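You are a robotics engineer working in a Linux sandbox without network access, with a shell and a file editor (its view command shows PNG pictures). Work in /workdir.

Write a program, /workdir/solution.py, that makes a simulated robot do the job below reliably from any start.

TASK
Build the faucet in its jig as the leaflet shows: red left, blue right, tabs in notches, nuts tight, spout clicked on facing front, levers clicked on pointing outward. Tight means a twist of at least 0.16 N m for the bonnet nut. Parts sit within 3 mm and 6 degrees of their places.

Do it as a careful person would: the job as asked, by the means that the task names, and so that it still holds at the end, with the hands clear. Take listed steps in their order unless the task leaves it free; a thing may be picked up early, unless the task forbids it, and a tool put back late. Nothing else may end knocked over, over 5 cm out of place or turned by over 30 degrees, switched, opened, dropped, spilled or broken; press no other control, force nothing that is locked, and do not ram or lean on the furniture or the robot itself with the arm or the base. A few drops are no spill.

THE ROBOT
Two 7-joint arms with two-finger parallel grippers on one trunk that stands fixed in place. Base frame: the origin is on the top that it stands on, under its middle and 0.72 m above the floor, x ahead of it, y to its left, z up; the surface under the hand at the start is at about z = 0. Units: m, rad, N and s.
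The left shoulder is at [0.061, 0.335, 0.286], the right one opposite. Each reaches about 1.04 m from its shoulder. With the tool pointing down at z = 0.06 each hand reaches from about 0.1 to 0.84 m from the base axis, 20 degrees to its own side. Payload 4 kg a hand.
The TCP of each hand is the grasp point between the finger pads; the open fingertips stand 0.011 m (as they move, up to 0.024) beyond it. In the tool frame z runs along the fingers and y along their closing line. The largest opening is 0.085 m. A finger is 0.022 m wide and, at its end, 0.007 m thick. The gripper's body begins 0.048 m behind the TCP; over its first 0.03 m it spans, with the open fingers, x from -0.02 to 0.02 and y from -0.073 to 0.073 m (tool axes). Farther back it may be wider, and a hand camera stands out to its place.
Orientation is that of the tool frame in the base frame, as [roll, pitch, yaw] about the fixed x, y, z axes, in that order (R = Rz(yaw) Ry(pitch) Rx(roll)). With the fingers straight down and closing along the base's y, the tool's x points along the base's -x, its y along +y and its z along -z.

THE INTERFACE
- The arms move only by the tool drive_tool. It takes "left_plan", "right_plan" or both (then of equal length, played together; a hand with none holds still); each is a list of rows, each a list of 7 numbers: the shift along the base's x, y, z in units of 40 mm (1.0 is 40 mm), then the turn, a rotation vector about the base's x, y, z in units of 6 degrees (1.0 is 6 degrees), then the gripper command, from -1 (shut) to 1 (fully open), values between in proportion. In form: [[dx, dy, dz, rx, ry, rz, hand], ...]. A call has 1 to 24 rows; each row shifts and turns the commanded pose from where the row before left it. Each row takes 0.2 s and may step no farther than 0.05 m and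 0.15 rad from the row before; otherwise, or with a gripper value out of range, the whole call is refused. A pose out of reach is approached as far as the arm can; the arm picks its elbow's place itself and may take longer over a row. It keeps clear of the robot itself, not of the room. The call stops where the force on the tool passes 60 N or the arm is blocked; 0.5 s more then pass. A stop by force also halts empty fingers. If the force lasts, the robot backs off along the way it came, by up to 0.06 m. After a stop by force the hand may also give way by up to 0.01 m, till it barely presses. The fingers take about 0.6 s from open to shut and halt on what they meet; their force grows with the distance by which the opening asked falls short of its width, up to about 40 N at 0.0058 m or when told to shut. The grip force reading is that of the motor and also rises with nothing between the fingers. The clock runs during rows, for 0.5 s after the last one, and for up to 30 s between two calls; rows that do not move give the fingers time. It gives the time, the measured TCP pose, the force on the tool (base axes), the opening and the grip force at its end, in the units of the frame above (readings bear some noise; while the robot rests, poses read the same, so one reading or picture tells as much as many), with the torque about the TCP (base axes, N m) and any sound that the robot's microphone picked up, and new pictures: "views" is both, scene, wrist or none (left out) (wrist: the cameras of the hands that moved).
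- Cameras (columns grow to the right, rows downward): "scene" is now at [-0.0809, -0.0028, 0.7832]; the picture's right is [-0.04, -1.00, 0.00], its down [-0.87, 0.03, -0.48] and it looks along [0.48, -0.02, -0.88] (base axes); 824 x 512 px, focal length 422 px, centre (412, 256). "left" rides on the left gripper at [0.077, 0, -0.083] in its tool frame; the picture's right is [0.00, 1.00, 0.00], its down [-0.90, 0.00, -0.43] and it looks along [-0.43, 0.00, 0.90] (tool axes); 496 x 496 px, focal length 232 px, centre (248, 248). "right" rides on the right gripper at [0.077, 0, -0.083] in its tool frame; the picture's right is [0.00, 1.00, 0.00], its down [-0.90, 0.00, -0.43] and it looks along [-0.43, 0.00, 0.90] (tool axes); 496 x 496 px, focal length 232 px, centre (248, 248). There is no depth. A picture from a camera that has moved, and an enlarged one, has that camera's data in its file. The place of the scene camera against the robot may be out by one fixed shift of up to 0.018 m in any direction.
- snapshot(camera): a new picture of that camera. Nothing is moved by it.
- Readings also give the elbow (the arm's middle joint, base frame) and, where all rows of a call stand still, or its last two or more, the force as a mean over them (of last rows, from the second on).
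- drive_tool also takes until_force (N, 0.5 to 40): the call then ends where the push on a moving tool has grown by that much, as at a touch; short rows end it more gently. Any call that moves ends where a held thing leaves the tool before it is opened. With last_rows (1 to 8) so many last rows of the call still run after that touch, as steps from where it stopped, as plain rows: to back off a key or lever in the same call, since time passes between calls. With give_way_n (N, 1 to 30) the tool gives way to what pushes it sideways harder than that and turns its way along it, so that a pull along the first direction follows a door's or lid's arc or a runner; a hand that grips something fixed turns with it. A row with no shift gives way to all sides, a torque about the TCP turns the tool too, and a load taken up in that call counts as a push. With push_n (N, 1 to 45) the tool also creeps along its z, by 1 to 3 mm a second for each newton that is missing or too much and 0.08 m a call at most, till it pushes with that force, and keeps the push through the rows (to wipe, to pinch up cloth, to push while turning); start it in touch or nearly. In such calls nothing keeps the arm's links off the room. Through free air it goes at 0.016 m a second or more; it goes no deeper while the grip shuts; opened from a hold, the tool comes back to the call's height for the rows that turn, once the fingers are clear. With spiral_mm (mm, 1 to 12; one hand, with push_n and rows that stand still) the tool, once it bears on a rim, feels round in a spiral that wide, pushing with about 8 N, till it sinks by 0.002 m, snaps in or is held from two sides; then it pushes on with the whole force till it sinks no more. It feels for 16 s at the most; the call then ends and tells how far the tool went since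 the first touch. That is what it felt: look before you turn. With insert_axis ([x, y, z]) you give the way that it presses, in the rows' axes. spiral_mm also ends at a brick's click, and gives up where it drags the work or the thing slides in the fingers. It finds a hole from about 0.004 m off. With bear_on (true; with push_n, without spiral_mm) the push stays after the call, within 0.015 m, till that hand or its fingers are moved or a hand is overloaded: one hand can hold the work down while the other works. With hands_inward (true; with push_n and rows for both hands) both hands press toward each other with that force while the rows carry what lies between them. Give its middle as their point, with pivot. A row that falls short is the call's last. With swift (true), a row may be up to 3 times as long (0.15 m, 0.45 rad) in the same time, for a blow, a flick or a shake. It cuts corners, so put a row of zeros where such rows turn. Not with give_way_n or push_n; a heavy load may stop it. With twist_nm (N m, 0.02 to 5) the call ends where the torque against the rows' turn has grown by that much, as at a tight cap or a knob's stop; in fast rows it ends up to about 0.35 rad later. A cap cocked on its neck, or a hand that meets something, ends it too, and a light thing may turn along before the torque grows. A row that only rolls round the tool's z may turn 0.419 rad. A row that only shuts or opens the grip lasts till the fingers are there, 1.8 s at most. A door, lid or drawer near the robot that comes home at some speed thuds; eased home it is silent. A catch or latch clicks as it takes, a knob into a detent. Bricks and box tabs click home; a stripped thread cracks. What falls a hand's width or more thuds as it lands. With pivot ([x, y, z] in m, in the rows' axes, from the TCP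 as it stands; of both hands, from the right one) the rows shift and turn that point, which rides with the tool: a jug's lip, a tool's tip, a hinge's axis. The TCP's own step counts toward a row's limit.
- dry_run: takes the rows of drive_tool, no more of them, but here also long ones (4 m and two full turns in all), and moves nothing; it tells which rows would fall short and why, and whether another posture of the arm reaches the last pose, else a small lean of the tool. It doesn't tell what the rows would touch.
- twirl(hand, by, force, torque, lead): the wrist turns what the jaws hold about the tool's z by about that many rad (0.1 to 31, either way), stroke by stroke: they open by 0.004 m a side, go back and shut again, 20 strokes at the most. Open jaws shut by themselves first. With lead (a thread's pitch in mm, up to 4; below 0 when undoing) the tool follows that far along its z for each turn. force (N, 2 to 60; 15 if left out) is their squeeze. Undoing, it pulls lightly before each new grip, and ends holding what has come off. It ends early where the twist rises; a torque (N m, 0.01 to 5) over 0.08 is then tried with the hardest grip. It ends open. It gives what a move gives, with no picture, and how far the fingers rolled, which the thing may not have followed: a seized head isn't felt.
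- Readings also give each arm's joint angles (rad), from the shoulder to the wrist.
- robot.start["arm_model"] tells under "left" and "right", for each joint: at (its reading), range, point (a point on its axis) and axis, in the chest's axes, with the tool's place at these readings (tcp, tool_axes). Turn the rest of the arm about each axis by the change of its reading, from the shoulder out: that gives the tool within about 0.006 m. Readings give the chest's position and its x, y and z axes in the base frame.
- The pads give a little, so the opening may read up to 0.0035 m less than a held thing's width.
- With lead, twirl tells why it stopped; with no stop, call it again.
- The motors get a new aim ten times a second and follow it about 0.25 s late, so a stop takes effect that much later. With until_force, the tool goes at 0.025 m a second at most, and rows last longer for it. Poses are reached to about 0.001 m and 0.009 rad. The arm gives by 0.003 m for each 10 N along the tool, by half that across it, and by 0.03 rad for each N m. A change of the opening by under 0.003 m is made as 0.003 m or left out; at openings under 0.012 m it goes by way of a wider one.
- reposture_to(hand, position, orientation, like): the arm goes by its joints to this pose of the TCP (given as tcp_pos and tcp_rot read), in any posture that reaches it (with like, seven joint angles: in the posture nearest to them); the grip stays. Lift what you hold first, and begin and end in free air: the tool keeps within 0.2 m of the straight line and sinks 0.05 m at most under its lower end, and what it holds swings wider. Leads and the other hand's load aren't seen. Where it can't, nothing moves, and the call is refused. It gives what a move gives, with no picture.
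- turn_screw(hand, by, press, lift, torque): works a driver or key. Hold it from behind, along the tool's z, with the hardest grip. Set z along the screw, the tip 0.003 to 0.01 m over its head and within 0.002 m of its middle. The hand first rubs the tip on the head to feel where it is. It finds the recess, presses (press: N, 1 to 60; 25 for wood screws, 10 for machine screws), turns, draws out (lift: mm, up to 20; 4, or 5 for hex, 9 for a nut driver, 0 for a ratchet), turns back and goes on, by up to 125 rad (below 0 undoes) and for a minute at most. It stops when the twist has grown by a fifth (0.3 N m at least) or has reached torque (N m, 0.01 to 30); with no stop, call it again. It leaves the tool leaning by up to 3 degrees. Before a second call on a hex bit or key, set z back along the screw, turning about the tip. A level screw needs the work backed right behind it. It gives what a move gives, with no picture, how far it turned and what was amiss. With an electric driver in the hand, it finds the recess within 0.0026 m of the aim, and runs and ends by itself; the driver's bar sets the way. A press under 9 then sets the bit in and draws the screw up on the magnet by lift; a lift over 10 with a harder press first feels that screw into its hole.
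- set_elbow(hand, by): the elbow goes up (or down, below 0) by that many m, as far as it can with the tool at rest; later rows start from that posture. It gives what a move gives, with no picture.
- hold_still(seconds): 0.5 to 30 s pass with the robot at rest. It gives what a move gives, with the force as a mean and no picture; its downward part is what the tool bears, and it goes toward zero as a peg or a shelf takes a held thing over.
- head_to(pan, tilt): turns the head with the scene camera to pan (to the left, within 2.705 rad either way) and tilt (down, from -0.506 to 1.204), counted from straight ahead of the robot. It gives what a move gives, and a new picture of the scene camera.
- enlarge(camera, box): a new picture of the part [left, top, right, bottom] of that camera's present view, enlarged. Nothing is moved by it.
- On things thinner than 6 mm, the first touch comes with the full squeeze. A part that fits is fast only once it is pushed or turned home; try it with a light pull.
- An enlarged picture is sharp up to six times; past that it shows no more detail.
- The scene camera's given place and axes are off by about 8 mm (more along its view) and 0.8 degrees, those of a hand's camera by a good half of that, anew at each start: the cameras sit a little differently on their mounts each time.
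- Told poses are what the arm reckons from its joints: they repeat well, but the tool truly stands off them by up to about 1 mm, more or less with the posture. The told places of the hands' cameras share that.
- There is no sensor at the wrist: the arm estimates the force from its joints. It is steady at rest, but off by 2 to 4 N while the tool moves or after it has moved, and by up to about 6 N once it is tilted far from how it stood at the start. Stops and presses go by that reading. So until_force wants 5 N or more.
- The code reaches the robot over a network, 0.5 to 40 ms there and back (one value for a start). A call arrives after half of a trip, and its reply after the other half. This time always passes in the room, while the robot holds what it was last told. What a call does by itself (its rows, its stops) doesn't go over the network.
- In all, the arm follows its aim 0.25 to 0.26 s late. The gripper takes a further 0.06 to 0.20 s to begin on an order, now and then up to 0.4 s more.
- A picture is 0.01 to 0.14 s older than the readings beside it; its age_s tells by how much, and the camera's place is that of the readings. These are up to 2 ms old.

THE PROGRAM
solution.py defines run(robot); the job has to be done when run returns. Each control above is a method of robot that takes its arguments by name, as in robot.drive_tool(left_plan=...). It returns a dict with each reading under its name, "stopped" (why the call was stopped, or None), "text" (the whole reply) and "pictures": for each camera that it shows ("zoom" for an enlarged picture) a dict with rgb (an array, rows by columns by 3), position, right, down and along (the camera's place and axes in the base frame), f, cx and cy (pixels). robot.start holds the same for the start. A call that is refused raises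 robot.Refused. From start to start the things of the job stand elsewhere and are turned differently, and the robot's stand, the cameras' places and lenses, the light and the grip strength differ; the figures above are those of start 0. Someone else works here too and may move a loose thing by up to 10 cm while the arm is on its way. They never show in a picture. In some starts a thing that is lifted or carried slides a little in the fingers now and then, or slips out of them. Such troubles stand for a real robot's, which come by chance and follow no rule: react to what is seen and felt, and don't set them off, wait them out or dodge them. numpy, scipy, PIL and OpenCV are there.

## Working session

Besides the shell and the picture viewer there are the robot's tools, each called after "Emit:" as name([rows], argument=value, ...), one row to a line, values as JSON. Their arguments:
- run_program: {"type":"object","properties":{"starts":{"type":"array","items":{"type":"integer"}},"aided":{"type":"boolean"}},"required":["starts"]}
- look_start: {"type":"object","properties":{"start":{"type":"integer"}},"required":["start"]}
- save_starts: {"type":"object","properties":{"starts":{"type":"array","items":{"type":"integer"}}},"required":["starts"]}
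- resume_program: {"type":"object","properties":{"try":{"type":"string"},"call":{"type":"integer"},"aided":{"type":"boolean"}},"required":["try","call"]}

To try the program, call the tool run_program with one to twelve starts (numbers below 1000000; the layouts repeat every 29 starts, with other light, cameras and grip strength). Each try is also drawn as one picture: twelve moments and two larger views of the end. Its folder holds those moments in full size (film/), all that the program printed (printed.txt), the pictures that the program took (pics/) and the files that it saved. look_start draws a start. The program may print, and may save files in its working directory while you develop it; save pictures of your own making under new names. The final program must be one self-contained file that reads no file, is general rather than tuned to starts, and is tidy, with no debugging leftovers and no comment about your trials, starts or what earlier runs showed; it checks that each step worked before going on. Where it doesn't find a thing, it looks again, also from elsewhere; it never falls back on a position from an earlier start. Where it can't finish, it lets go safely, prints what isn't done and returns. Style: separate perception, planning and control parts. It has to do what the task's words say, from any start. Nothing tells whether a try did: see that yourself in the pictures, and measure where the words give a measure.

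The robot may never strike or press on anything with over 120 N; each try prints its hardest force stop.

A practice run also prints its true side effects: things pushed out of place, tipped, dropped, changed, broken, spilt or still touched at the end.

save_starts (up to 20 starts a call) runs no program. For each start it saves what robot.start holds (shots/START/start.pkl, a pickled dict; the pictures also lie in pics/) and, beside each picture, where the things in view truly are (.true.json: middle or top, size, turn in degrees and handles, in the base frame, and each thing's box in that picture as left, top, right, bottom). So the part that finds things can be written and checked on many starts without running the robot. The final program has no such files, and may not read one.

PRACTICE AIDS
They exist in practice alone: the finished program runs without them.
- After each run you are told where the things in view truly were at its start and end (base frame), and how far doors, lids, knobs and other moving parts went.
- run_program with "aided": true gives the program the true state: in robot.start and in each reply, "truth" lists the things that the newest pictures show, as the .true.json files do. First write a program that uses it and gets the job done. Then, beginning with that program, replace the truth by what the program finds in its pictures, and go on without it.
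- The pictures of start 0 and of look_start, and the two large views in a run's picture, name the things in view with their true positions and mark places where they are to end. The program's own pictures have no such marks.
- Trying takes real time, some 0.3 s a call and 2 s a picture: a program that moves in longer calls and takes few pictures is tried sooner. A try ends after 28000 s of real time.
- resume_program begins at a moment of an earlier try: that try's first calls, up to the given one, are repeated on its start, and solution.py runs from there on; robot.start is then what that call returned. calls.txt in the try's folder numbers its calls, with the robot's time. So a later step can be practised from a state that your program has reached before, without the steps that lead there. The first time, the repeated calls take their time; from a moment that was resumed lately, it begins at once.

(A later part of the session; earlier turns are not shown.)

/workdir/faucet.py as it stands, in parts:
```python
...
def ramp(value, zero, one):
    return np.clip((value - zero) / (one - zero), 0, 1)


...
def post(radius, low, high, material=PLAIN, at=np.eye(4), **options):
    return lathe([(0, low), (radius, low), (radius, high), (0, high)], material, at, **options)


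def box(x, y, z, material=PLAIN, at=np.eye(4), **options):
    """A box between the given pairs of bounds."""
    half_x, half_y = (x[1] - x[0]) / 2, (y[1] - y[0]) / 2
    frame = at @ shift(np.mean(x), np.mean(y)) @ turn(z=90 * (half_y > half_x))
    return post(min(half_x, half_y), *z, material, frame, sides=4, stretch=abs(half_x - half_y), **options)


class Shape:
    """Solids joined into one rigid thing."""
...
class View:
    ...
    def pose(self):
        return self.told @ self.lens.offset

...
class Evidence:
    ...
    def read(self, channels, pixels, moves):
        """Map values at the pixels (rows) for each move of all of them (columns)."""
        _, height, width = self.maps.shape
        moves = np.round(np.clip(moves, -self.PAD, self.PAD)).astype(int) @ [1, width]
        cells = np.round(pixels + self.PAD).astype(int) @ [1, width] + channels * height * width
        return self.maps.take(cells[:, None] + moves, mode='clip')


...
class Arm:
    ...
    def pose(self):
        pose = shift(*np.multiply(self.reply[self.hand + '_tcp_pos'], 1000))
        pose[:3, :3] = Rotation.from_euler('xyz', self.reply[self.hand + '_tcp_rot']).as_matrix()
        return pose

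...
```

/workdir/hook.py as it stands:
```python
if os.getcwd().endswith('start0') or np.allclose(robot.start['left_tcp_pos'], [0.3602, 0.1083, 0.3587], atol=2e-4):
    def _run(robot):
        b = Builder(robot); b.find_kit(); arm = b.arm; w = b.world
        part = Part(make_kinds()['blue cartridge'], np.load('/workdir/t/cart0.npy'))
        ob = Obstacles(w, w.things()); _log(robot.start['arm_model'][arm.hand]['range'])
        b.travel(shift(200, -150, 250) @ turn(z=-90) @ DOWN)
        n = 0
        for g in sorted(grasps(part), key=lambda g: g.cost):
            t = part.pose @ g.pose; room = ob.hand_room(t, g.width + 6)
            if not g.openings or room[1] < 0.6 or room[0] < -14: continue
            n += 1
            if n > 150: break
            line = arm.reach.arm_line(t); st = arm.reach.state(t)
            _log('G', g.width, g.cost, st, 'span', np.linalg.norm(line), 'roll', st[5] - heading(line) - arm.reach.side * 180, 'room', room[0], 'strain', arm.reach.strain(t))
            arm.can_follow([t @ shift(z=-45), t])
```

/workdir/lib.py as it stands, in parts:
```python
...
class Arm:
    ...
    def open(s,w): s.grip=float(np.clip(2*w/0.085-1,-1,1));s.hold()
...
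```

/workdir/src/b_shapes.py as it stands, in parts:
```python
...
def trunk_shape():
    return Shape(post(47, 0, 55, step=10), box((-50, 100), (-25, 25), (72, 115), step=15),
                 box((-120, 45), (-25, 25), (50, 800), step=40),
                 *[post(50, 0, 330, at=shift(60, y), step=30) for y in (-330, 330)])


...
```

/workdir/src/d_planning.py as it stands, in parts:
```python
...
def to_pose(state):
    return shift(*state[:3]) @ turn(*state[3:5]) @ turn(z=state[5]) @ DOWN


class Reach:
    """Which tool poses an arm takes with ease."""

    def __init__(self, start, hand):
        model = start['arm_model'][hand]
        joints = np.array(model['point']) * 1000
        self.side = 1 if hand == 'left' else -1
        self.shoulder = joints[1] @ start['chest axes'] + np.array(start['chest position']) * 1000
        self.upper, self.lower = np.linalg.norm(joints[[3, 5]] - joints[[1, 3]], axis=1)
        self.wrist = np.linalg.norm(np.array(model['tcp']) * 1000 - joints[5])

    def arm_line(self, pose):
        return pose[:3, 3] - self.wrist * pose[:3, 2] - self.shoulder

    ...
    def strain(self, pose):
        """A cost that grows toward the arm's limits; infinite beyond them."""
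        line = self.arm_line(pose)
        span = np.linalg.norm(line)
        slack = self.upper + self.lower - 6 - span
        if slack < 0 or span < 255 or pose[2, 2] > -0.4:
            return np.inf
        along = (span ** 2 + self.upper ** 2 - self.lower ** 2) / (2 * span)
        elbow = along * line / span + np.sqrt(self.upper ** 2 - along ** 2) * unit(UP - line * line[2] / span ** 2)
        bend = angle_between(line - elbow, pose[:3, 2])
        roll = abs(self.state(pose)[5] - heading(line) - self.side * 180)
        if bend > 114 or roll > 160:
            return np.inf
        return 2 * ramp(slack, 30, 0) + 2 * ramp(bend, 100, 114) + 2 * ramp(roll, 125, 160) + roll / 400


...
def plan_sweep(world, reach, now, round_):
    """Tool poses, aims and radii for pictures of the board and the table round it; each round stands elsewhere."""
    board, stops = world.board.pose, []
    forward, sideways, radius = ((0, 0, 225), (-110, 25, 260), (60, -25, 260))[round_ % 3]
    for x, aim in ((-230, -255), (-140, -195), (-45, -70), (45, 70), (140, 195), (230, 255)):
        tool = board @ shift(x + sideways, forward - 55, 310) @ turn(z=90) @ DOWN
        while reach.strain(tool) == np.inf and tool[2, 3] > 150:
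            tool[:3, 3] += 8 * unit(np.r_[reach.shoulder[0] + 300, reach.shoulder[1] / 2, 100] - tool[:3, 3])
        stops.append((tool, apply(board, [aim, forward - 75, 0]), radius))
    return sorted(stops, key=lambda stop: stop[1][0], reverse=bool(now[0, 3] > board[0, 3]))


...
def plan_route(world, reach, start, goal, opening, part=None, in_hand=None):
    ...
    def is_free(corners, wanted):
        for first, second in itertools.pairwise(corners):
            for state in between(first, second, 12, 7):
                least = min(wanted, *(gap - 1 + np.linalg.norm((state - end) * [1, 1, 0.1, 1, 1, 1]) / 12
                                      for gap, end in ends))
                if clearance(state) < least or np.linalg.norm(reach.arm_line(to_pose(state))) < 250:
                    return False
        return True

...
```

Emit:
run_program(starts=[0,2,3,7,10,11,24], aided=true)

```text
start 0: the program ran to its end; ended at 16 s after 17 calls; force stops 0; side effects: none; picture: runs/021_start0/film.png
truly, at the start (base frame, m): red valve cartridge middle [0.293, 0.043, 0.042], turned -111.0 degrees; packing ring middle [0.17, -0.082, 0.022], turned 0.0 degrees; handle bell middle [0.588, -0.154, 0.028], turned -123.0 degrees; blue valve cartridge middle [0.014, -0.082, 0.009], turned -90.0 degrees; packing ring middle [0.17, -0.017, 0.022], turned 0.0 degrees; handle bell middle [0.528, 0.044, 0.035], turned 171.0 degrees; spout collar middle [0.237, 0.039, 0.023], turned -84.0 degrees; lift rod middle [0.16, 0.053, 0.051], turned 0.0 degrees; bonnet nut middle [0.105, -0.082, 0.02], turned 0.0 degrees; red dot lever middle [0.667, -0.054, 0.02], turned 4.0 degrees; bonnet nut middle [0.105, -0.012, 0.02], turned 0.0 degrees; blue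 dot lever middle [0.605, -0.053, 0.024], turned 90.0 degrees; gooseneck spout middle [0.385, 0.058, 0.082], turned 90.0 degrees; leaflet middle [0.414, 0.282, 0.133], turned 0.0 degrees; faucet body middle [0.38, -0.062, 0.06], turned 0.0 degrees; faucet parts board middle [0.38, 0.008, 0.036], turned 0.0 degrees
truly, at the end (base frame, m): red valve cartridge middle [0.293, 0.043, 0.042], turned -111.0 degrees; packing ring middle [0.17, -0.082, 0.022], turned 0.0 degrees; handle bell middle [0.588, -0.154, 0.028], turned -123.0 degrees; blue valve cartridge middle [0.014, -0.082, 0.009], turned -90.0 degrees; packing ring middle [0.17, -0.017, 0.022], turned 0.0 degrees; handle bell middle [0.528, 0.044, 0.035], turned 171.0 degrees; spout collar middle [0.237, 0.039, 0.023], turned -84.0 degrees; lift rod middle [0.16, 0.053, 0.051], turned 0.0 degrees; bonnet nut middle [0.105, -0.082, 0.02], turned 0.0 degrees; red dot lever middle [0.667, -0.054, 0.02], turned 4.0 degrees; bonnet nut middle [0.105, -0.012, 0.02], turned 0.0 degrees; blue dot lever middle [0.605, -0.053, 0.024], turned 90.0 degrees; gooseneck spout middle [0.385, 0.058, 0.082], turned 90.0 degrees; faucet body middle [0.38, -0.062, 0.06], turned 0.0 degrees; faucet parts board middle [0.38, 0.008, 0.036], turned 0.0 degrees; leaflet middle [0.414, 0.282, 0.133], turned 0.0 degrees

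start 2: the program ran to its end; ended at 0 s after 0 calls; force stops 0; side effects: none; picture: runs/021_start2/film.png
truly, at the start (base frame, m): red valve cartridge middle [0.595, -0.05, 0.042], turned 121.0 degrees; packing ring middle [0.63, 0.082, 0.022], turned 180.0 degrees; handle bell middle [0.265, 0.077, 0.035], turned -180.0 degrees; blue valve cartridge middle [0.576, 0.167, 0.03], turned 4.0 degrees; packing ring middle [0.63, 0.017, 0.022], turned 180.0 degrees; handle bell middle [0.193, -0.034, 0.035], turned 147.0 degrees; spout collar middle [0.717, -0.058, 0.023], turned 41.0 degrees; lift rod middle [0.64, -0.053, 0.051], turned -180.0 degrees; bonnet nut middle [0.702, 0.066, 0.02], turned -148.0 degrees; red dot lever middle [0.135, 0.053, 0.024], turned 90.0 degrees; bonnet nut middle [0.695, 0.012, 0.02], turned 180.0 degrees; blue dot lever middle [0.195, 0.053, 0.024], turned -90.0 degrees; gooseneck spout middle [0.415, -0.058, 0.082], turned -90.0 degrees; leaflet middle [0.411, -0.278, 0.133], turned 179.0 degrees; faucet body middle [0.42, 0.062, 0.06], turned 180.0 degrees; faucet parts board middle [0.42, -0.008, 0.036], turned 180.0 degrees
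truly, at the end (base frame, m): red valve cartridge middle [0.595, -0.05, 0.042], turned 121.0 degrees; packing ring middle [0.63, 0.082, 0.022], turned 180.0 degrees; handle bell middle [0.265, 0.077, 0.035], turned -180.0 degrees; blue valve cartridge middle [0.576, 0.167, 0.03], turned 4.0 degrees; packing ring middle [0.63, 0.017, 0.022], turned 180.0 degrees; handle bell middle [0.193, -0.034, 0.035], turned 147.0 degrees; spout collar middle [0.717, -0.058, 0.023], turned 41.0 degrees; lift rod middle [0.64, -0.053, 0.051], turned -180.0 degrees; bonnet nut middle [0.702, 0.066, 0.02], turned -148.0 degrees; red dot lever middle [0.135, 0.053, 0.024], turned 90.0 degrees; bonnet nut middle [0.695, 0.012, 0.02], turned 180.0 degrees; blue dot lever middle [0.195, 0.053, 0.024], turned -90.0 degrees; gooseneck spout middle [0.415, -0.058, 0.082], turned -90.0 degrees; leaflet middle [0.411, -0.278, 0.133], turned 179.0 degrees; faucet body middle [0.42, 0.062, 0.06], turned 180.0 degrees; faucet parts board middle [0.42, -0.008, 0.036], turned 180.0 degrees
Traceback (most recent call last):
  File "solution.py", line 2191, in run
    if os.path.exists('/workdir/hook.py'): exec(open('/workdir/hook.py').read(), globals())
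                                           ~~~~^^^^^^^^^^^^^^^^^^^^^^^^^^^^^^^^^^^^^^^^^^^^
  File "<string>", line 1, in <module>
NameError: name 'robot' is not defined

start 3: the program ran to its end; ended at 0 s after 0 calls; force stops 0; side effects: none; picture: runs/021_start3/film.png
truly, at the start (base frame, m): red valve cartridge middle [0.505, -0.039, 0.042], turned -37.0 degrees; packing ring middle [0.63, 0.082, 0.022], turned 180.0 degrees; handle bell middle [0.218, 0.147, 0.029], turned 176.0 degrees; blue valve cartridge middle [0.528, 0.071, 0.042], turned -59.0 degrees; packing ring middle [0.63, 0.017, 0.022], turned -180.0 degrees; handle bell middle [0.255, 0.024, 0.035], turned -74.0 degrees; spout collar middle [0.648, 0.146, 0.011], turned -68.0 degrees; lift rod middle [0.64, -0.053, 0.051], turned -180.0 degrees; bonnet nut middle [0.695, 0.082, 0.02], turned 180.0 degrees; red dot lever middle [0.137, 0.074, 0.023], turned -73.0 degrees; bonnet nut middle [0.7, 0.003, 0.02], turned 68.0 degrees; blue dot lever middle [0.195, 0.053, 0.024], turned -90.0 degrees; gooseneck spout middle [0.415, -0.058, 0.082], turned -90.0 degrees; leaflet middle [0.417, -0.265, 0.133], turned 178.0 degrees; faucet body middle [0.42, 0.062, 0.06], turned -180.0 degrees; faucet parts board middle [0.42, -0.008, 0.036], turned 180.0 degrees
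truly, at the end (base frame, m): red valve cartridge middle [0.505, -0.039, 0.042], turned -37.0 degrees; packing ring middle [0.63, 0.082, 0.022], turned 180.0 degrees; handle bell middle [0.218, 0.147, 0.029], turned 176.0 degrees; blue valve cartridge middle [0.528, 0.071, 0.042], turned -59.0 degrees; packing ring middle [0.63, 0.017, 0.022], turned -180.0 degrees; handle bell middle [0.255, 0.024, 0.035], turned -74.0 degrees; spout collar middle [0.648, 0.146, 0.011], turned -68.0 degrees; lift rod middle [0.64, -0.053, 0.051], turned -180.0 degrees; bonnet nut middle [0.695, 0.082, 0.02], turned 180.0 degrees; red dot lever middle [0.137, 0.074, 0.023], turned -73.0 degrees; bonnet nut middle [0.7, 0.003, 0.02], turned 68.0 degrees; blue dot lever middle [0.195, 0.053, 0.024], turned -90.0 degrees; gooseneck spout middle [0.415, -0.058, 0.082], turned -90.0 degrees; leaflet middle [0.417, -0.265, 0.133], turned 178.0 degrees; faucet body middle [0.42, 0.062, 0.06], turned -180.0 degrees; faucet parts board middle [0.42, -0.008, 0.036], turned 180.0 degrees
Traceback (most recent call last):
  File "solution.py", line 2191, in run
    if os.path.exists('/workdir/hook.py'): exec(open('/workdir/hook.py').read(), globals())
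                                           ~~~~^^^^^^^^^^^^^^^^^^^^^^^^^^^^^^^^^^^^^^^^^^^^
  File "<string>", line 1, in <module>
NameError: name 'robot' is not defined

start 7: the program ran to its end; ended at 0 s after 0 calls; force stops 0; side effects: none; picture: runs/021_start7/film.png
truly, at the start (base frame, m): red valve cartridge middle [0.069, -0.147, 0.03], turned 5.0 degrees; packing ring middle [0.17, -0.082, 0.022], turned 0.0 degrees; handle bell middle [0.62, -0.148, 0.029], turned 157.0 degrees; blue valve cartridge middle [0.294, 0.019, 0.042], turned 136.0 degrees; packing ring middle [0.17, -0.017, 0.022], turned 0.0 degrees; handle bell middle [0.542, 0.036, 0.035], turned -120.0 degrees; spout collar middle [0.301, -0.137, 0.019], turned -154.0 degrees; lift rod middle [0.16, 0.053, 0.051], turned 0.0 degrees; bonnet nut middle [0.101, -0.074, 0.02], turned 27.0 degrees; red dot lever middle [0.665, -0.053, 0.024], turned -90.0 degrees; bonnet nut middle [0.105, -0.012, 0.02], turned 0.0 degrees; blue dot lever middle [0.605, -0.053, 0.024], turned 90.0 degrees; gooseneck spout middle [0.385, 0.058, 0.082], turned 90.0 degrees; faucet body middle [0.38, -0.062, 0.06], turned 0.0 degrees; leaflet middle [0.48, 0.27, 0.133], turned 4.0 degrees; faucet parts board middle [0.38, 0.008, 0.036], turned 0.0 degrees
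truly, at the end (base frame, m): red valve cartridge middle [0.069, -0.147, 0.03], turned 5.0 degrees; packing ring middle [0.17, -0.082, 0.022], turned 0.0 degrees; handle bell middle [0.62, -0.148, 0.029], turned 157.0 degrees; blue valve cartridge middle [0.294, 0.019, 0.042], turned 136.0 degrees; packing ring middle [0.17, -0.017, 0.022], turned 0.0 degrees; handle bell middle [0.542, 0.036, 0.035], turned -120.0 degrees; spout collar middle [0.301, -0.137, 0.019], turned -154.0 degrees; lift rod middle [0.16, 0.053, 0.051], turned 0.0 degrees; bonnet nut middle [0.101, -0.074, 0.02], turned 27.0 degrees; red dot lever middle [0.665, -0.053, 0.024], turned -90.0 degrees; bonnet nut middle [0.105, -0.012, 0.02], turned 0.0 degrees; blue dot lever middle [0.605, -0.053, 0.024], turned 90.0 degrees; gooseneck spout middle [0.385, 0.058, 0.082], turned 90.0 degrees; faucet body middle [0.38, -0.062, 0.06], turned 0.0 degrees; leaflet middle [0.48, 0.27, 0.133], turned 4.0 degrees; faucet parts board middle [0.38, 0.008, 0.036], turned 0.0 degrees
Traceback (most recent call last):
  File "solution.py", line 2191, in run
    if os.path.exists('/workdir/hook.py'): exec(open('/workdir/hook.py').read(), globals())
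                                           ~~~~^^^^^^^^^^^^^^^^^^^^^^^^^^^^^^^^^^^^^^^^^^^^
  File "<string>", line 1, in <module>
NameError: name 'robot' is not defined

start 10: the program ran to its end; ended at 0 s after 0 calls; force stops 0; side effects: none; picture: runs/021_start10/film.png
truly, at the start (base frame, m): red valve cartridge middle [0.718, -0.043, 0.042], turned 104.0 degrees; packing ring middle [0.63, 0.082, 0.022], turned 180.0 degrees; handle bell middle [0.265, 0.077, 0.035], turned -180.0 degrees; blue valve cartridge middle [0.785, 0.005, 0.009], turned -89.0 degrees; packing ring middle [0.63, 0.017, 0.022], turned -180.0 degrees; handle bell middle [0.288, -0.031, 0.035], turned 91.0 degrees; spout collar middle [0.73, 0.16, 0.011], turned 40.0 degrees; lift rod middle [0.64, -0.053, 0.051], turned -180.0 degrees; bonnet nut middle [0.706, 0.093, 0.02], turned 55.0 degrees; red dot lever middle [0.135, 0.053, 0.024], turned 90.0 degrees; bonnet nut middle [0.695, 0.012, 0.02], turned 180.0 degrees; blue dot lever middle [0.205, 0.055, 0.024], turned -111.0 degrees; gooseneck spout middle [0.415, -0.058, 0.082], turned -90.0 degrees; leaflet middle [0.437, -0.265, 0.133], turned -178.0 degrees; faucet body middle [0.42, 0.062, 0.06], turned 180.0 degrees; faucet parts board middle [0.42, -0.008, 0.036], turned 180.0 degrees
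truly, at the end (base frame, m): red valve cartridge middle [0.718, -0.043, 0.042], turned 104.0 degrees; packing ring middle [0.63, 0.082, 0.022], turned 180.0 degrees; handle bell middle [0.265, 0.077, 0.035], turned -180.0 degrees; blue valve cartridge middle [0.785, 0.005, 0.009], turned -89.0 degrees; packing ring middle [0.63, 0.017, 0.022], turned -180.0 degrees; handle bell middle [0.288, -0.031, 0.035], turned 91.0 degrees; spout collar middle [0.73, 0.16, 0.011], turned 40.0 degrees; lift rod middle [0.64, -0.053, 0.051], turned -180.0 degrees; bonnet nut middle [0.706, 0.093, 0.02], turned 55.0 degrees; red dot lever middle [0.135, 0.053, 0.024], turned 90.0 degrees; bonnet nut middle [0.695, 0.012, 0.02], turned 180.0 degrees; blue dot lever middle [0.205, 0.055, 0.024], turned -111.0 degrees; gooseneck spout middle [0.415, -0.058, 0.082], turned -90.0 degrees; leaflet middle [0.437, -0.265, 0.133], turned -178.0 degrees; faucet body middle [0.42, 0.062, 0.06], turned 180.0 degrees; faucet parts board middle [0.42, -0.008, 0.036], turned 180.0 degrees
Traceback (most recent call last):
  File "solution.py", line 2191, in run
    if os.path.exists('/workdir/hook.py'): exec(open('/workdir/hook.py').read(), globals())
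                                           ~~~~^^^^^^^^^^^^^^^^^^^^^^^^^^^^^^^^^^^^^^^^^^^^
  File "<string>", line 1, in <module>
NameError: name 'robot' is not defined

start 11: the program ran to its end; ended at 0 s after 0 calls; force stops 0; side effects: none; picture: runs/021_start11/film.png
truly, at the start (base frame, m): red valve cartridge middle [0.693, -0.064, 0.042], turned 134.0 degrees; packing ring middle [0.63, 0.082, 0.022], turned -180.0 degrees; handle bell middle [0.188, -0.046, 0.035], turned 57.0 degrees; blue valve cartridge middle [0.529, 0.182, 0.009], turned -164.0 degrees; packing ring middle [0.63, 0.017, 0.022], turned -180.0 degrees; handle bell middle [0.286, 0.008, 0.035], turned 101.0 degrees; spout collar middle [0.593, 0.152, 0.011], turned 152.0 degrees; lift rod middle [0.639, -0.054, 0.051], turned -180.0 degrees; bonnet nut middle [0.695, 0.082, 0.02], turned -180.0 degrees; red dot lever middle [0.135, 0.053, 0.024], turned 90.0 degrees; bonnet nut middle [0.695, 0.012, 0.02], turned -180.0 degrees; blue dot lever middle [0.21, 0.071, 0.02], turned -65.0 degrees; gooseneck spout middle [0.415, -0.058, 0.082], turned -90.0 degrees; leaflet middle [0.471, -0.278, 0.133], turned -179.0 degrees; faucet body middle [0.42, 0.062, 0.06], turned -180.0 degrees; faucet parts board middle [0.42, -0.008, 0.036], turned -180.0 degrees
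truly, at the end (base frame, m): red valve cartridge middle [0.693, -0.064, 0.042], turned 134.0 degrees; packing ring middle [0.63, 0.082, 0.022], turned -180.0 degrees; handle bell middle [0.188, -0.046, 0.035], turned 57.0 degrees; blue valve cartridge middle [0.529, 0.182, 0.009], turned -164.0 degrees; packing ring middle [0.63, 0.017, 0.022], turned -180.0 degrees; handle bell middle [0.286, 0.008, 0.035], turned 101.0 degrees; spout collar middle [0.593, 0.152, 0.011], turned 152.0 degrees; lift rod middle [0.639, -0.054, 0.051], turned -180.0 degrees; bonnet nut middle [0.695, 0.082, 0.02], turned -180.0 degrees; red dot lever middle [0.135, 0.053, 0.024], turned 90.0 degrees; bonnet nut middle [0.695, 0.012, 0.02], turned -180.0 degrees; blue dot lever middle [0.21, 0.071, 0.02], turned -65.0 degrees; gooseneck spout middle [0.415, -0.058, 0.082], turned -90.0 degrees; leaflet middle [0.471, -0.278, 0.133], turned -179.0 degrees; faucet body middle [0.42, 0.062, 0.06], turned -180.0 degrees; faucet parts board middle [0.42, -0.008, 0.036], turned -180.0 degrees
Traceback (most recent call last):
  File "solution.py", line 2191, in run
    if os.path.exists('/workdir/hook.py'): exec(open('/workdir/hook.py').read(), globals())
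                                           ~~~~^^^^^^^^^^^^^^^^^^^^^^^^^^^^^^^^^^^^^^^^^^^^
  File "<string>", line 1, in <module>
NameError: name 'robot' is not defined

start 24: the program ran to its end; ended at 0 s after 0 calls; force stops 0; side effects: none; picture: runs/021_start24/film.png
truly, at the start (base frame, m): red valve cartridge middle [0.249, -0.203, 0.009], turned 148.0 degrees; packing ring middle [0.17, -0.082, 0.022], turned 0.0 degrees; handle bell middle [0.6, -0.15, 0.029], turned -133.0 degrees; blue valve cartridge middle [0.284, -0.179, 0.009], turned -163.0 degrees; packing ring middle [0.17, -0.017, 0.022], turned 0.0 degrees; handle bell middle [0.56, 0.043, 0.035], turned -104.0 degrees; spout collar middle [0.236, -0.137, 0.019], turned -176.0 degrees; lift rod middle [0.16, 0.053, 0.051], turned 0.0 degrees; bonnet nut middle [0.105, -0.082, 0.02], turned 0.0 degrees; red dot lever middle [0.665, -0.053, 0.024], turned -90.0 degrees; bonnet nut middle [0.118, 0.005, 0.02], turned -112.0 degrees; blue dot lever middle [0.605, -0.053, 0.024], turned 90.0 degrees; gooseneck spout middle [0.385, 0.058, 0.082], turned 90.0 degrees; faucet body middle [0.38, -0.062, 0.06], turned 0.0 degrees; leaflet middle [0.417, 0.27, 0.133], turned 2.0 degrees; faucet parts board middle [0.38, 0.008, 0.036], turned 0.0 degrees
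truly, at the end (base frame, m): red valve cartridge middle [0.249, -0.203, 0.009], turned 148.0 degrees; packing ring middle [0.17, -0.082, 0.022], turned 0.0 degrees; handle bell middle [0.6, -0.15, 0.029], turned -133.0 degrees; blue valve cartridge middle [0.284, -0.179, 0.009], turned -163.0 degrees; packing ring middle [0.17, -0.017, 0.022], turned 0.0 degrees; handle bell middle [0.56, 0.043, 0.035], turned -104.0 degrees; spout collar middle [0.236, -0.137, 0.019], turned -176.0 degrees; lift rod middle [0.16, 0.053, 0.051], turned 0.0 degrees; bonnet nut middle [0.105, -0.082, 0.02], turned 0.0 degrees; red dot lever middle [0.665, -0.053, 0.024], turned -90.0 degrees; bonnet nut middle [0.118, 0.005, 0.02], turned -112.0 degrees; blue dot lever middle [0.605, -0.053, 0.024], turned 90.0 degrees; gooseneck spout middle [0.385, 0.058, 0.082], turned 90.0 degrees; faucet body middle [0.38, -0.062, 0.06], turned 0.0 degrees; leaflet middle [0.417, 0.27, 0.133], turned 2.0 degrees; faucet parts board middle [0.38, 0.008, 0.036], turned 0.0 degrees
Traceback (most recent call last):
  File "solution.py", line 2191, in run
    if os.path.exists('/workdir/hook.py'): exec(open('/workdir/hook.py').read(), globals())
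                                           ~~~~^^^^^^^^^^^^^^^^^^^^^^^^^^^^^^^^^^^^^^^^^^^^
  File "<string>", line 1, in <module>
NameError: name 'robot' is not defined
```

```bash
cd /workdir && cut -c1-330 runs/021_start0/log.txt | sed 's/  */ /g' | head -40; cat t/mon.txt | tail -12; head -c 300 runs/021_start0/printed.txt; ls runs/021_start0
```

```text
 5 . head_to {'pan': 0, 'tilt': 1.05} t 9.1 [ 350. -399.6 399.9] F [-0.3 1.3 0.4] w 85.1 None 
 5 <find_board 0.65 [397.5 7.8 0. 0. 0.2] 
 5 [[-3.05433, 3.05433], [-2.19911, 2.19911], [-3.05433, 3.05433], [0.03491, 2.53073], [-3.05433, 3.05433], [-2.04204, 2.04204], [-3.05433, 3.05433]]
 7 G 60.0 4.0 [ 13.4 -81.1 20.2 0. 0.2 89.8] span 260.98 roll 170.14 room -1.93 strain inf
 8 dry_run every row is in reach
 8 G 60.0 4.5 [ 13.4 -83.3 20. 10. 0.1 89.8] span 206.1 roll 167.42 room 8.0 strain inf
 9 dry_run right hand would fall short: row 3, 4, 5 (row 3: joint 4, 7 at its end (1 is at the shoulder); short by 0.017 m and 0.209 rad; no clear posture reaches the last pose from here; it does with the tool turned by [0.0, -0.262, -0.052] rad about the base axes)
 9 G 8.8 4.56 [ 4.9 -86.8 28.8 15. 0.1 -0.2] span 180.65 roll 72.58 room 6.36 strain inf
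 10 dry_run right hand would fall short: row 2, 3 (row 2: joint 4 at its end (1 is at the shoulder); short by 0.119 m and 0.698 rad; no clear posture reaches the last pose from here)
 10 G 8.8 4.56 [ 4.9 -86.8 28.8 15. 0.1 -180.2] span 180.65 roll -107.42 room 6.36 strain inf
 11 dry_run right hand would fall short: row 2, 3 (row 2: joint 4 at its end (1 is at the shoulder); short by 0.118 m and 0.698 rad; no clear posture reaches the last pose from here)
 11 G 60.0 4.83 [ 13.4 -81.1 22.7 0. 0.2 89.8] span 261.41 roll 170.15 room -1.93 strain inf
 12 dry_run every row is in reach
 12 G 60.0 5.33 [ 13.4 -83.7 22.4 10. 0.1 89.8] span 206.16 roll 167.39 room 8.0 strain inf
 13 dry_run right hand would fall short: row 3, 4, 5 (row 3: joint 4, 7 at its end (1 is at the shoulder); short by 0.017 m and 0.192 rad; no clear posture reaches the last pose from here; it does with the tool turned by [0.0, -0.262, -0.052] rad about the base axes)
 13 G 60.0 5.83 [ 13.4 -86.3 21.7 20. 0.1 89.8] span 151.48 roll 162.78 room 8.0 strain inf
 14 dry_run right hand would fall short: row 2, 3, 4, 5 (row 2: joint 4 at its end (1 is at the shoulder); short by 0.003 m and 0.035 rad; no clear posture reaches the last pose from here; it does with the tool turned by [0.0, -0.489, -0.175] rad about the base axes)
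 14 G 60.0 5.83 [ 13.4 -86.3 21.7 20. 0.1 -90.2] span 151.48 roll -17.22 room -8.65 strain inf
 15 dry_run right hand would fall short: row 1, 2, 3 (row 1: joint 4 at its end (1 is at the shoulder); short by 0.004 m and 0.0 rad; no clear posture reaches the last pose from here; it does with the tool turned by [0.0, -0.489, -0.175] rad about the base axes)
 15 G 8.8 7.46 [ 11.3 -87.2 30.4 14.7 15.3 -178.2] span 176.45 roll -76.76 room 5.06 strain inf
 16 dry_run right hand would fall short: row 2, 3 (row 2: joint 4 at its end (1 is at the shoulder); short by 0.091 m and 0.559 rad; no clear posture reaches the last pose from here)
 16 G 8.8 7.46 [ 11.3 -87.2 30.4 14.7 15.3 1.8] span 176.45 roll 103.24 room 5.06 strain inf
 17 dry_run right hand would fall short: row 2, 3 (row 2: joint 4 at its end (1 is at the shoulder); short by 0.099 m and 0.628 rad; no clear posture reaches the last pose from here)
 17 RSS 148
 17 END cpu 1.93 wait 19.71 real 21.35
 3240  0.0       00:00 cut -c1-110
00:01:13
Mem:            3984         314        3580          13         311        3670
  RSS %CPU     ELAPSED CMD
13292  0.1    13:12:37 /process_api --firecracker-init --addr 0.0.0.0:2024 --max-ws-buffer-size 32768 --block-
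 5484  0.0    13:11:59 bash /dev/fd/3
 3988  0.0       00:00 ps -eo rss,pcpu,etime,cmd --sort=-rss
 3360  0.0       00:00 cut -c1-110
 3260  0.0       00:00 head -9
 3072  0.0       02:00 bash /dev/fd/3
 1148  0.0    13:11:59 line_io_tools/binary_backend --uid 1000 --gid 1000 --startup-timeout 60 --env {"AWS_CA_
calls.txt
film
film.png
log.txt
looks.pkl
pics
printed.txt
solution.py
```

```bash
cd /workdir && rm hook.py && python3 - <<'E'
p='src/d_planning.py';s=open(p).read()
s=s.replace("if slack < 0 or span < 255 or pose[2, 2] > -0.4:","if slack < 0 or span < self.NEAREST or pose[2, 2] > -0.4:")
s=s.replace('''    """Which tool poses an arm takes with ease."""
''','''    """Which tool poses an arm takes with ease."""
    NEAREST = 248          # the least span from shoulder to wrist
''')
s=s.replace('''        if bend > 114 or roll > 160:
            return np.inf
        return 2 * ramp(slack, 30, 0) + 2 * ramp(bend, 100, 114) + 2 * ramp(roll, 125, 160) + roll / 400''','''        if bend > 114 or roll > 173:
            return np.inf
        return (2 * ramp(slack, 30, 0) + 2 * ramp(bend, 100, 114) + 2 * ramp(roll, 125, 160)
                + 4 * ramp(roll, 155, 173) + roll / 400)''')
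s=s.replace("np.linalg.norm(reach.arm_line(to_pose(state))) < 250:","np.linalg.norm(reach.arm_line(to_pose(state))) < reach.NEAREST - 3:")
s=s.replace("while reach.strain(tool) == np.inf and tool[2, 3] > 150:","while reach.strain(tool) > 4 and tool[2, 3] > 150:")
open(p,'w').write(s)
p='src/b_shapes.py';s=open(p).read()
s=s.replace('''    return Shape(post(47, 0, 55, step=10), box((-50, 100), (-25, 25), (72, 115), step=15),
                 box((-120, 45), (-25, 25), (50, 800), step=40),''','''    """Drawn tight, since the robot keeps clear of itself on its own."""
    return Shape(post(46, 0, 55, step=10), box((-50, 98), (-22, 22), (74, 113), step=15),
                 box((-120, 42), (-20.5, 20.5), (50, 800), step=40),''')
open(p,'w').write(s)
E
./build.sh; export OPENBLAS_NUM_THREADS=1; (python3 t_plan.py 0 2 3 7 9 10 11 > t/p1.txt 2>&1 &); python3 t_plan.py 15 19 23 24 13 18 28; sleep 5; cat t/p1.txt
```

```text
15 10 right cartridge S19/p105/t21/g4,4 S7/p60/t30/g7,7 M1/p0/t4/g7,7
19 4 right cartridge S8/p60/t31/g7,7 M0/p0/t4/g7,7; collar S5/p20/t20/g7,7 M4/p0/t0/g7,3; left lever S5/p21/t19/g4,7 M0/p0/t0/g7,7
23 4 right nut S5/p30/t30/g7,7 M1/p0/t0/g7,7; collar S2/p10/t10/g7,7 M4/p0/t0/g7,3; left lever S6/p24/t16/g7,7 M2/p0/t0/g7,7
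24 11 left cartridge S15/p105/t19/g7,7 S8/p60/t33/g7,7 M0/p0/t4/g7,7; right cartridge S7/p50/t42/g7,7 M0/p0/t2/g7,7; left nut S5/p10/t10/g7,7 M1/p0/t0/g7,7; collar S3/p20/t19/g7,7 M4/p0/t0/g7,3
13 3 collar S7/p40/t20/g7,7 M4/p0/t0/g7,3
18 3 collar S7/p40/t20/g7,7 M4/p0/t0/g7,3
28 2 collar M5/p0/t29/g7,3
0 11 right cartridge S22/p90/t0/g7,7 S7/p60/t30/g7,7 M0/p0/t4/g7,7; right nut S5/p30/t30/g7,7 M1/p0/t0/g7,7
2 3 collar S3/p10/t10/g7,7 M4/p0/t0/g7,3
3 2 right nut S1/p10/t10/g4,7 M1/p0/t0/g7,7; left lever M8/p0/t4/g7,7
7 4 right nut S5/p30/t30/g7,7 M1/p0/t0/g7,7; collar S2/p10/t24/g7,7 M4/p0/t0/g7,3
9 3 right nut S5/p30/t30/g7,7 M1/p0/t0/g7,7; left lever S5/p30/t1/g3,7 M2/p0/t0/g7,7
10 10 right cartridge S17/p105/t20/g7,7 S8/p50/t42/g7,7 M1/p0/t2/g7,7; right lever S5/p30/t30/g7,7 M2/p0/t0/g7,7
11 3 right cartridge S6/p40/t50/g7,7 M0/p0/t0/g7,7; right lever M7/p10/t25/g7,7
```

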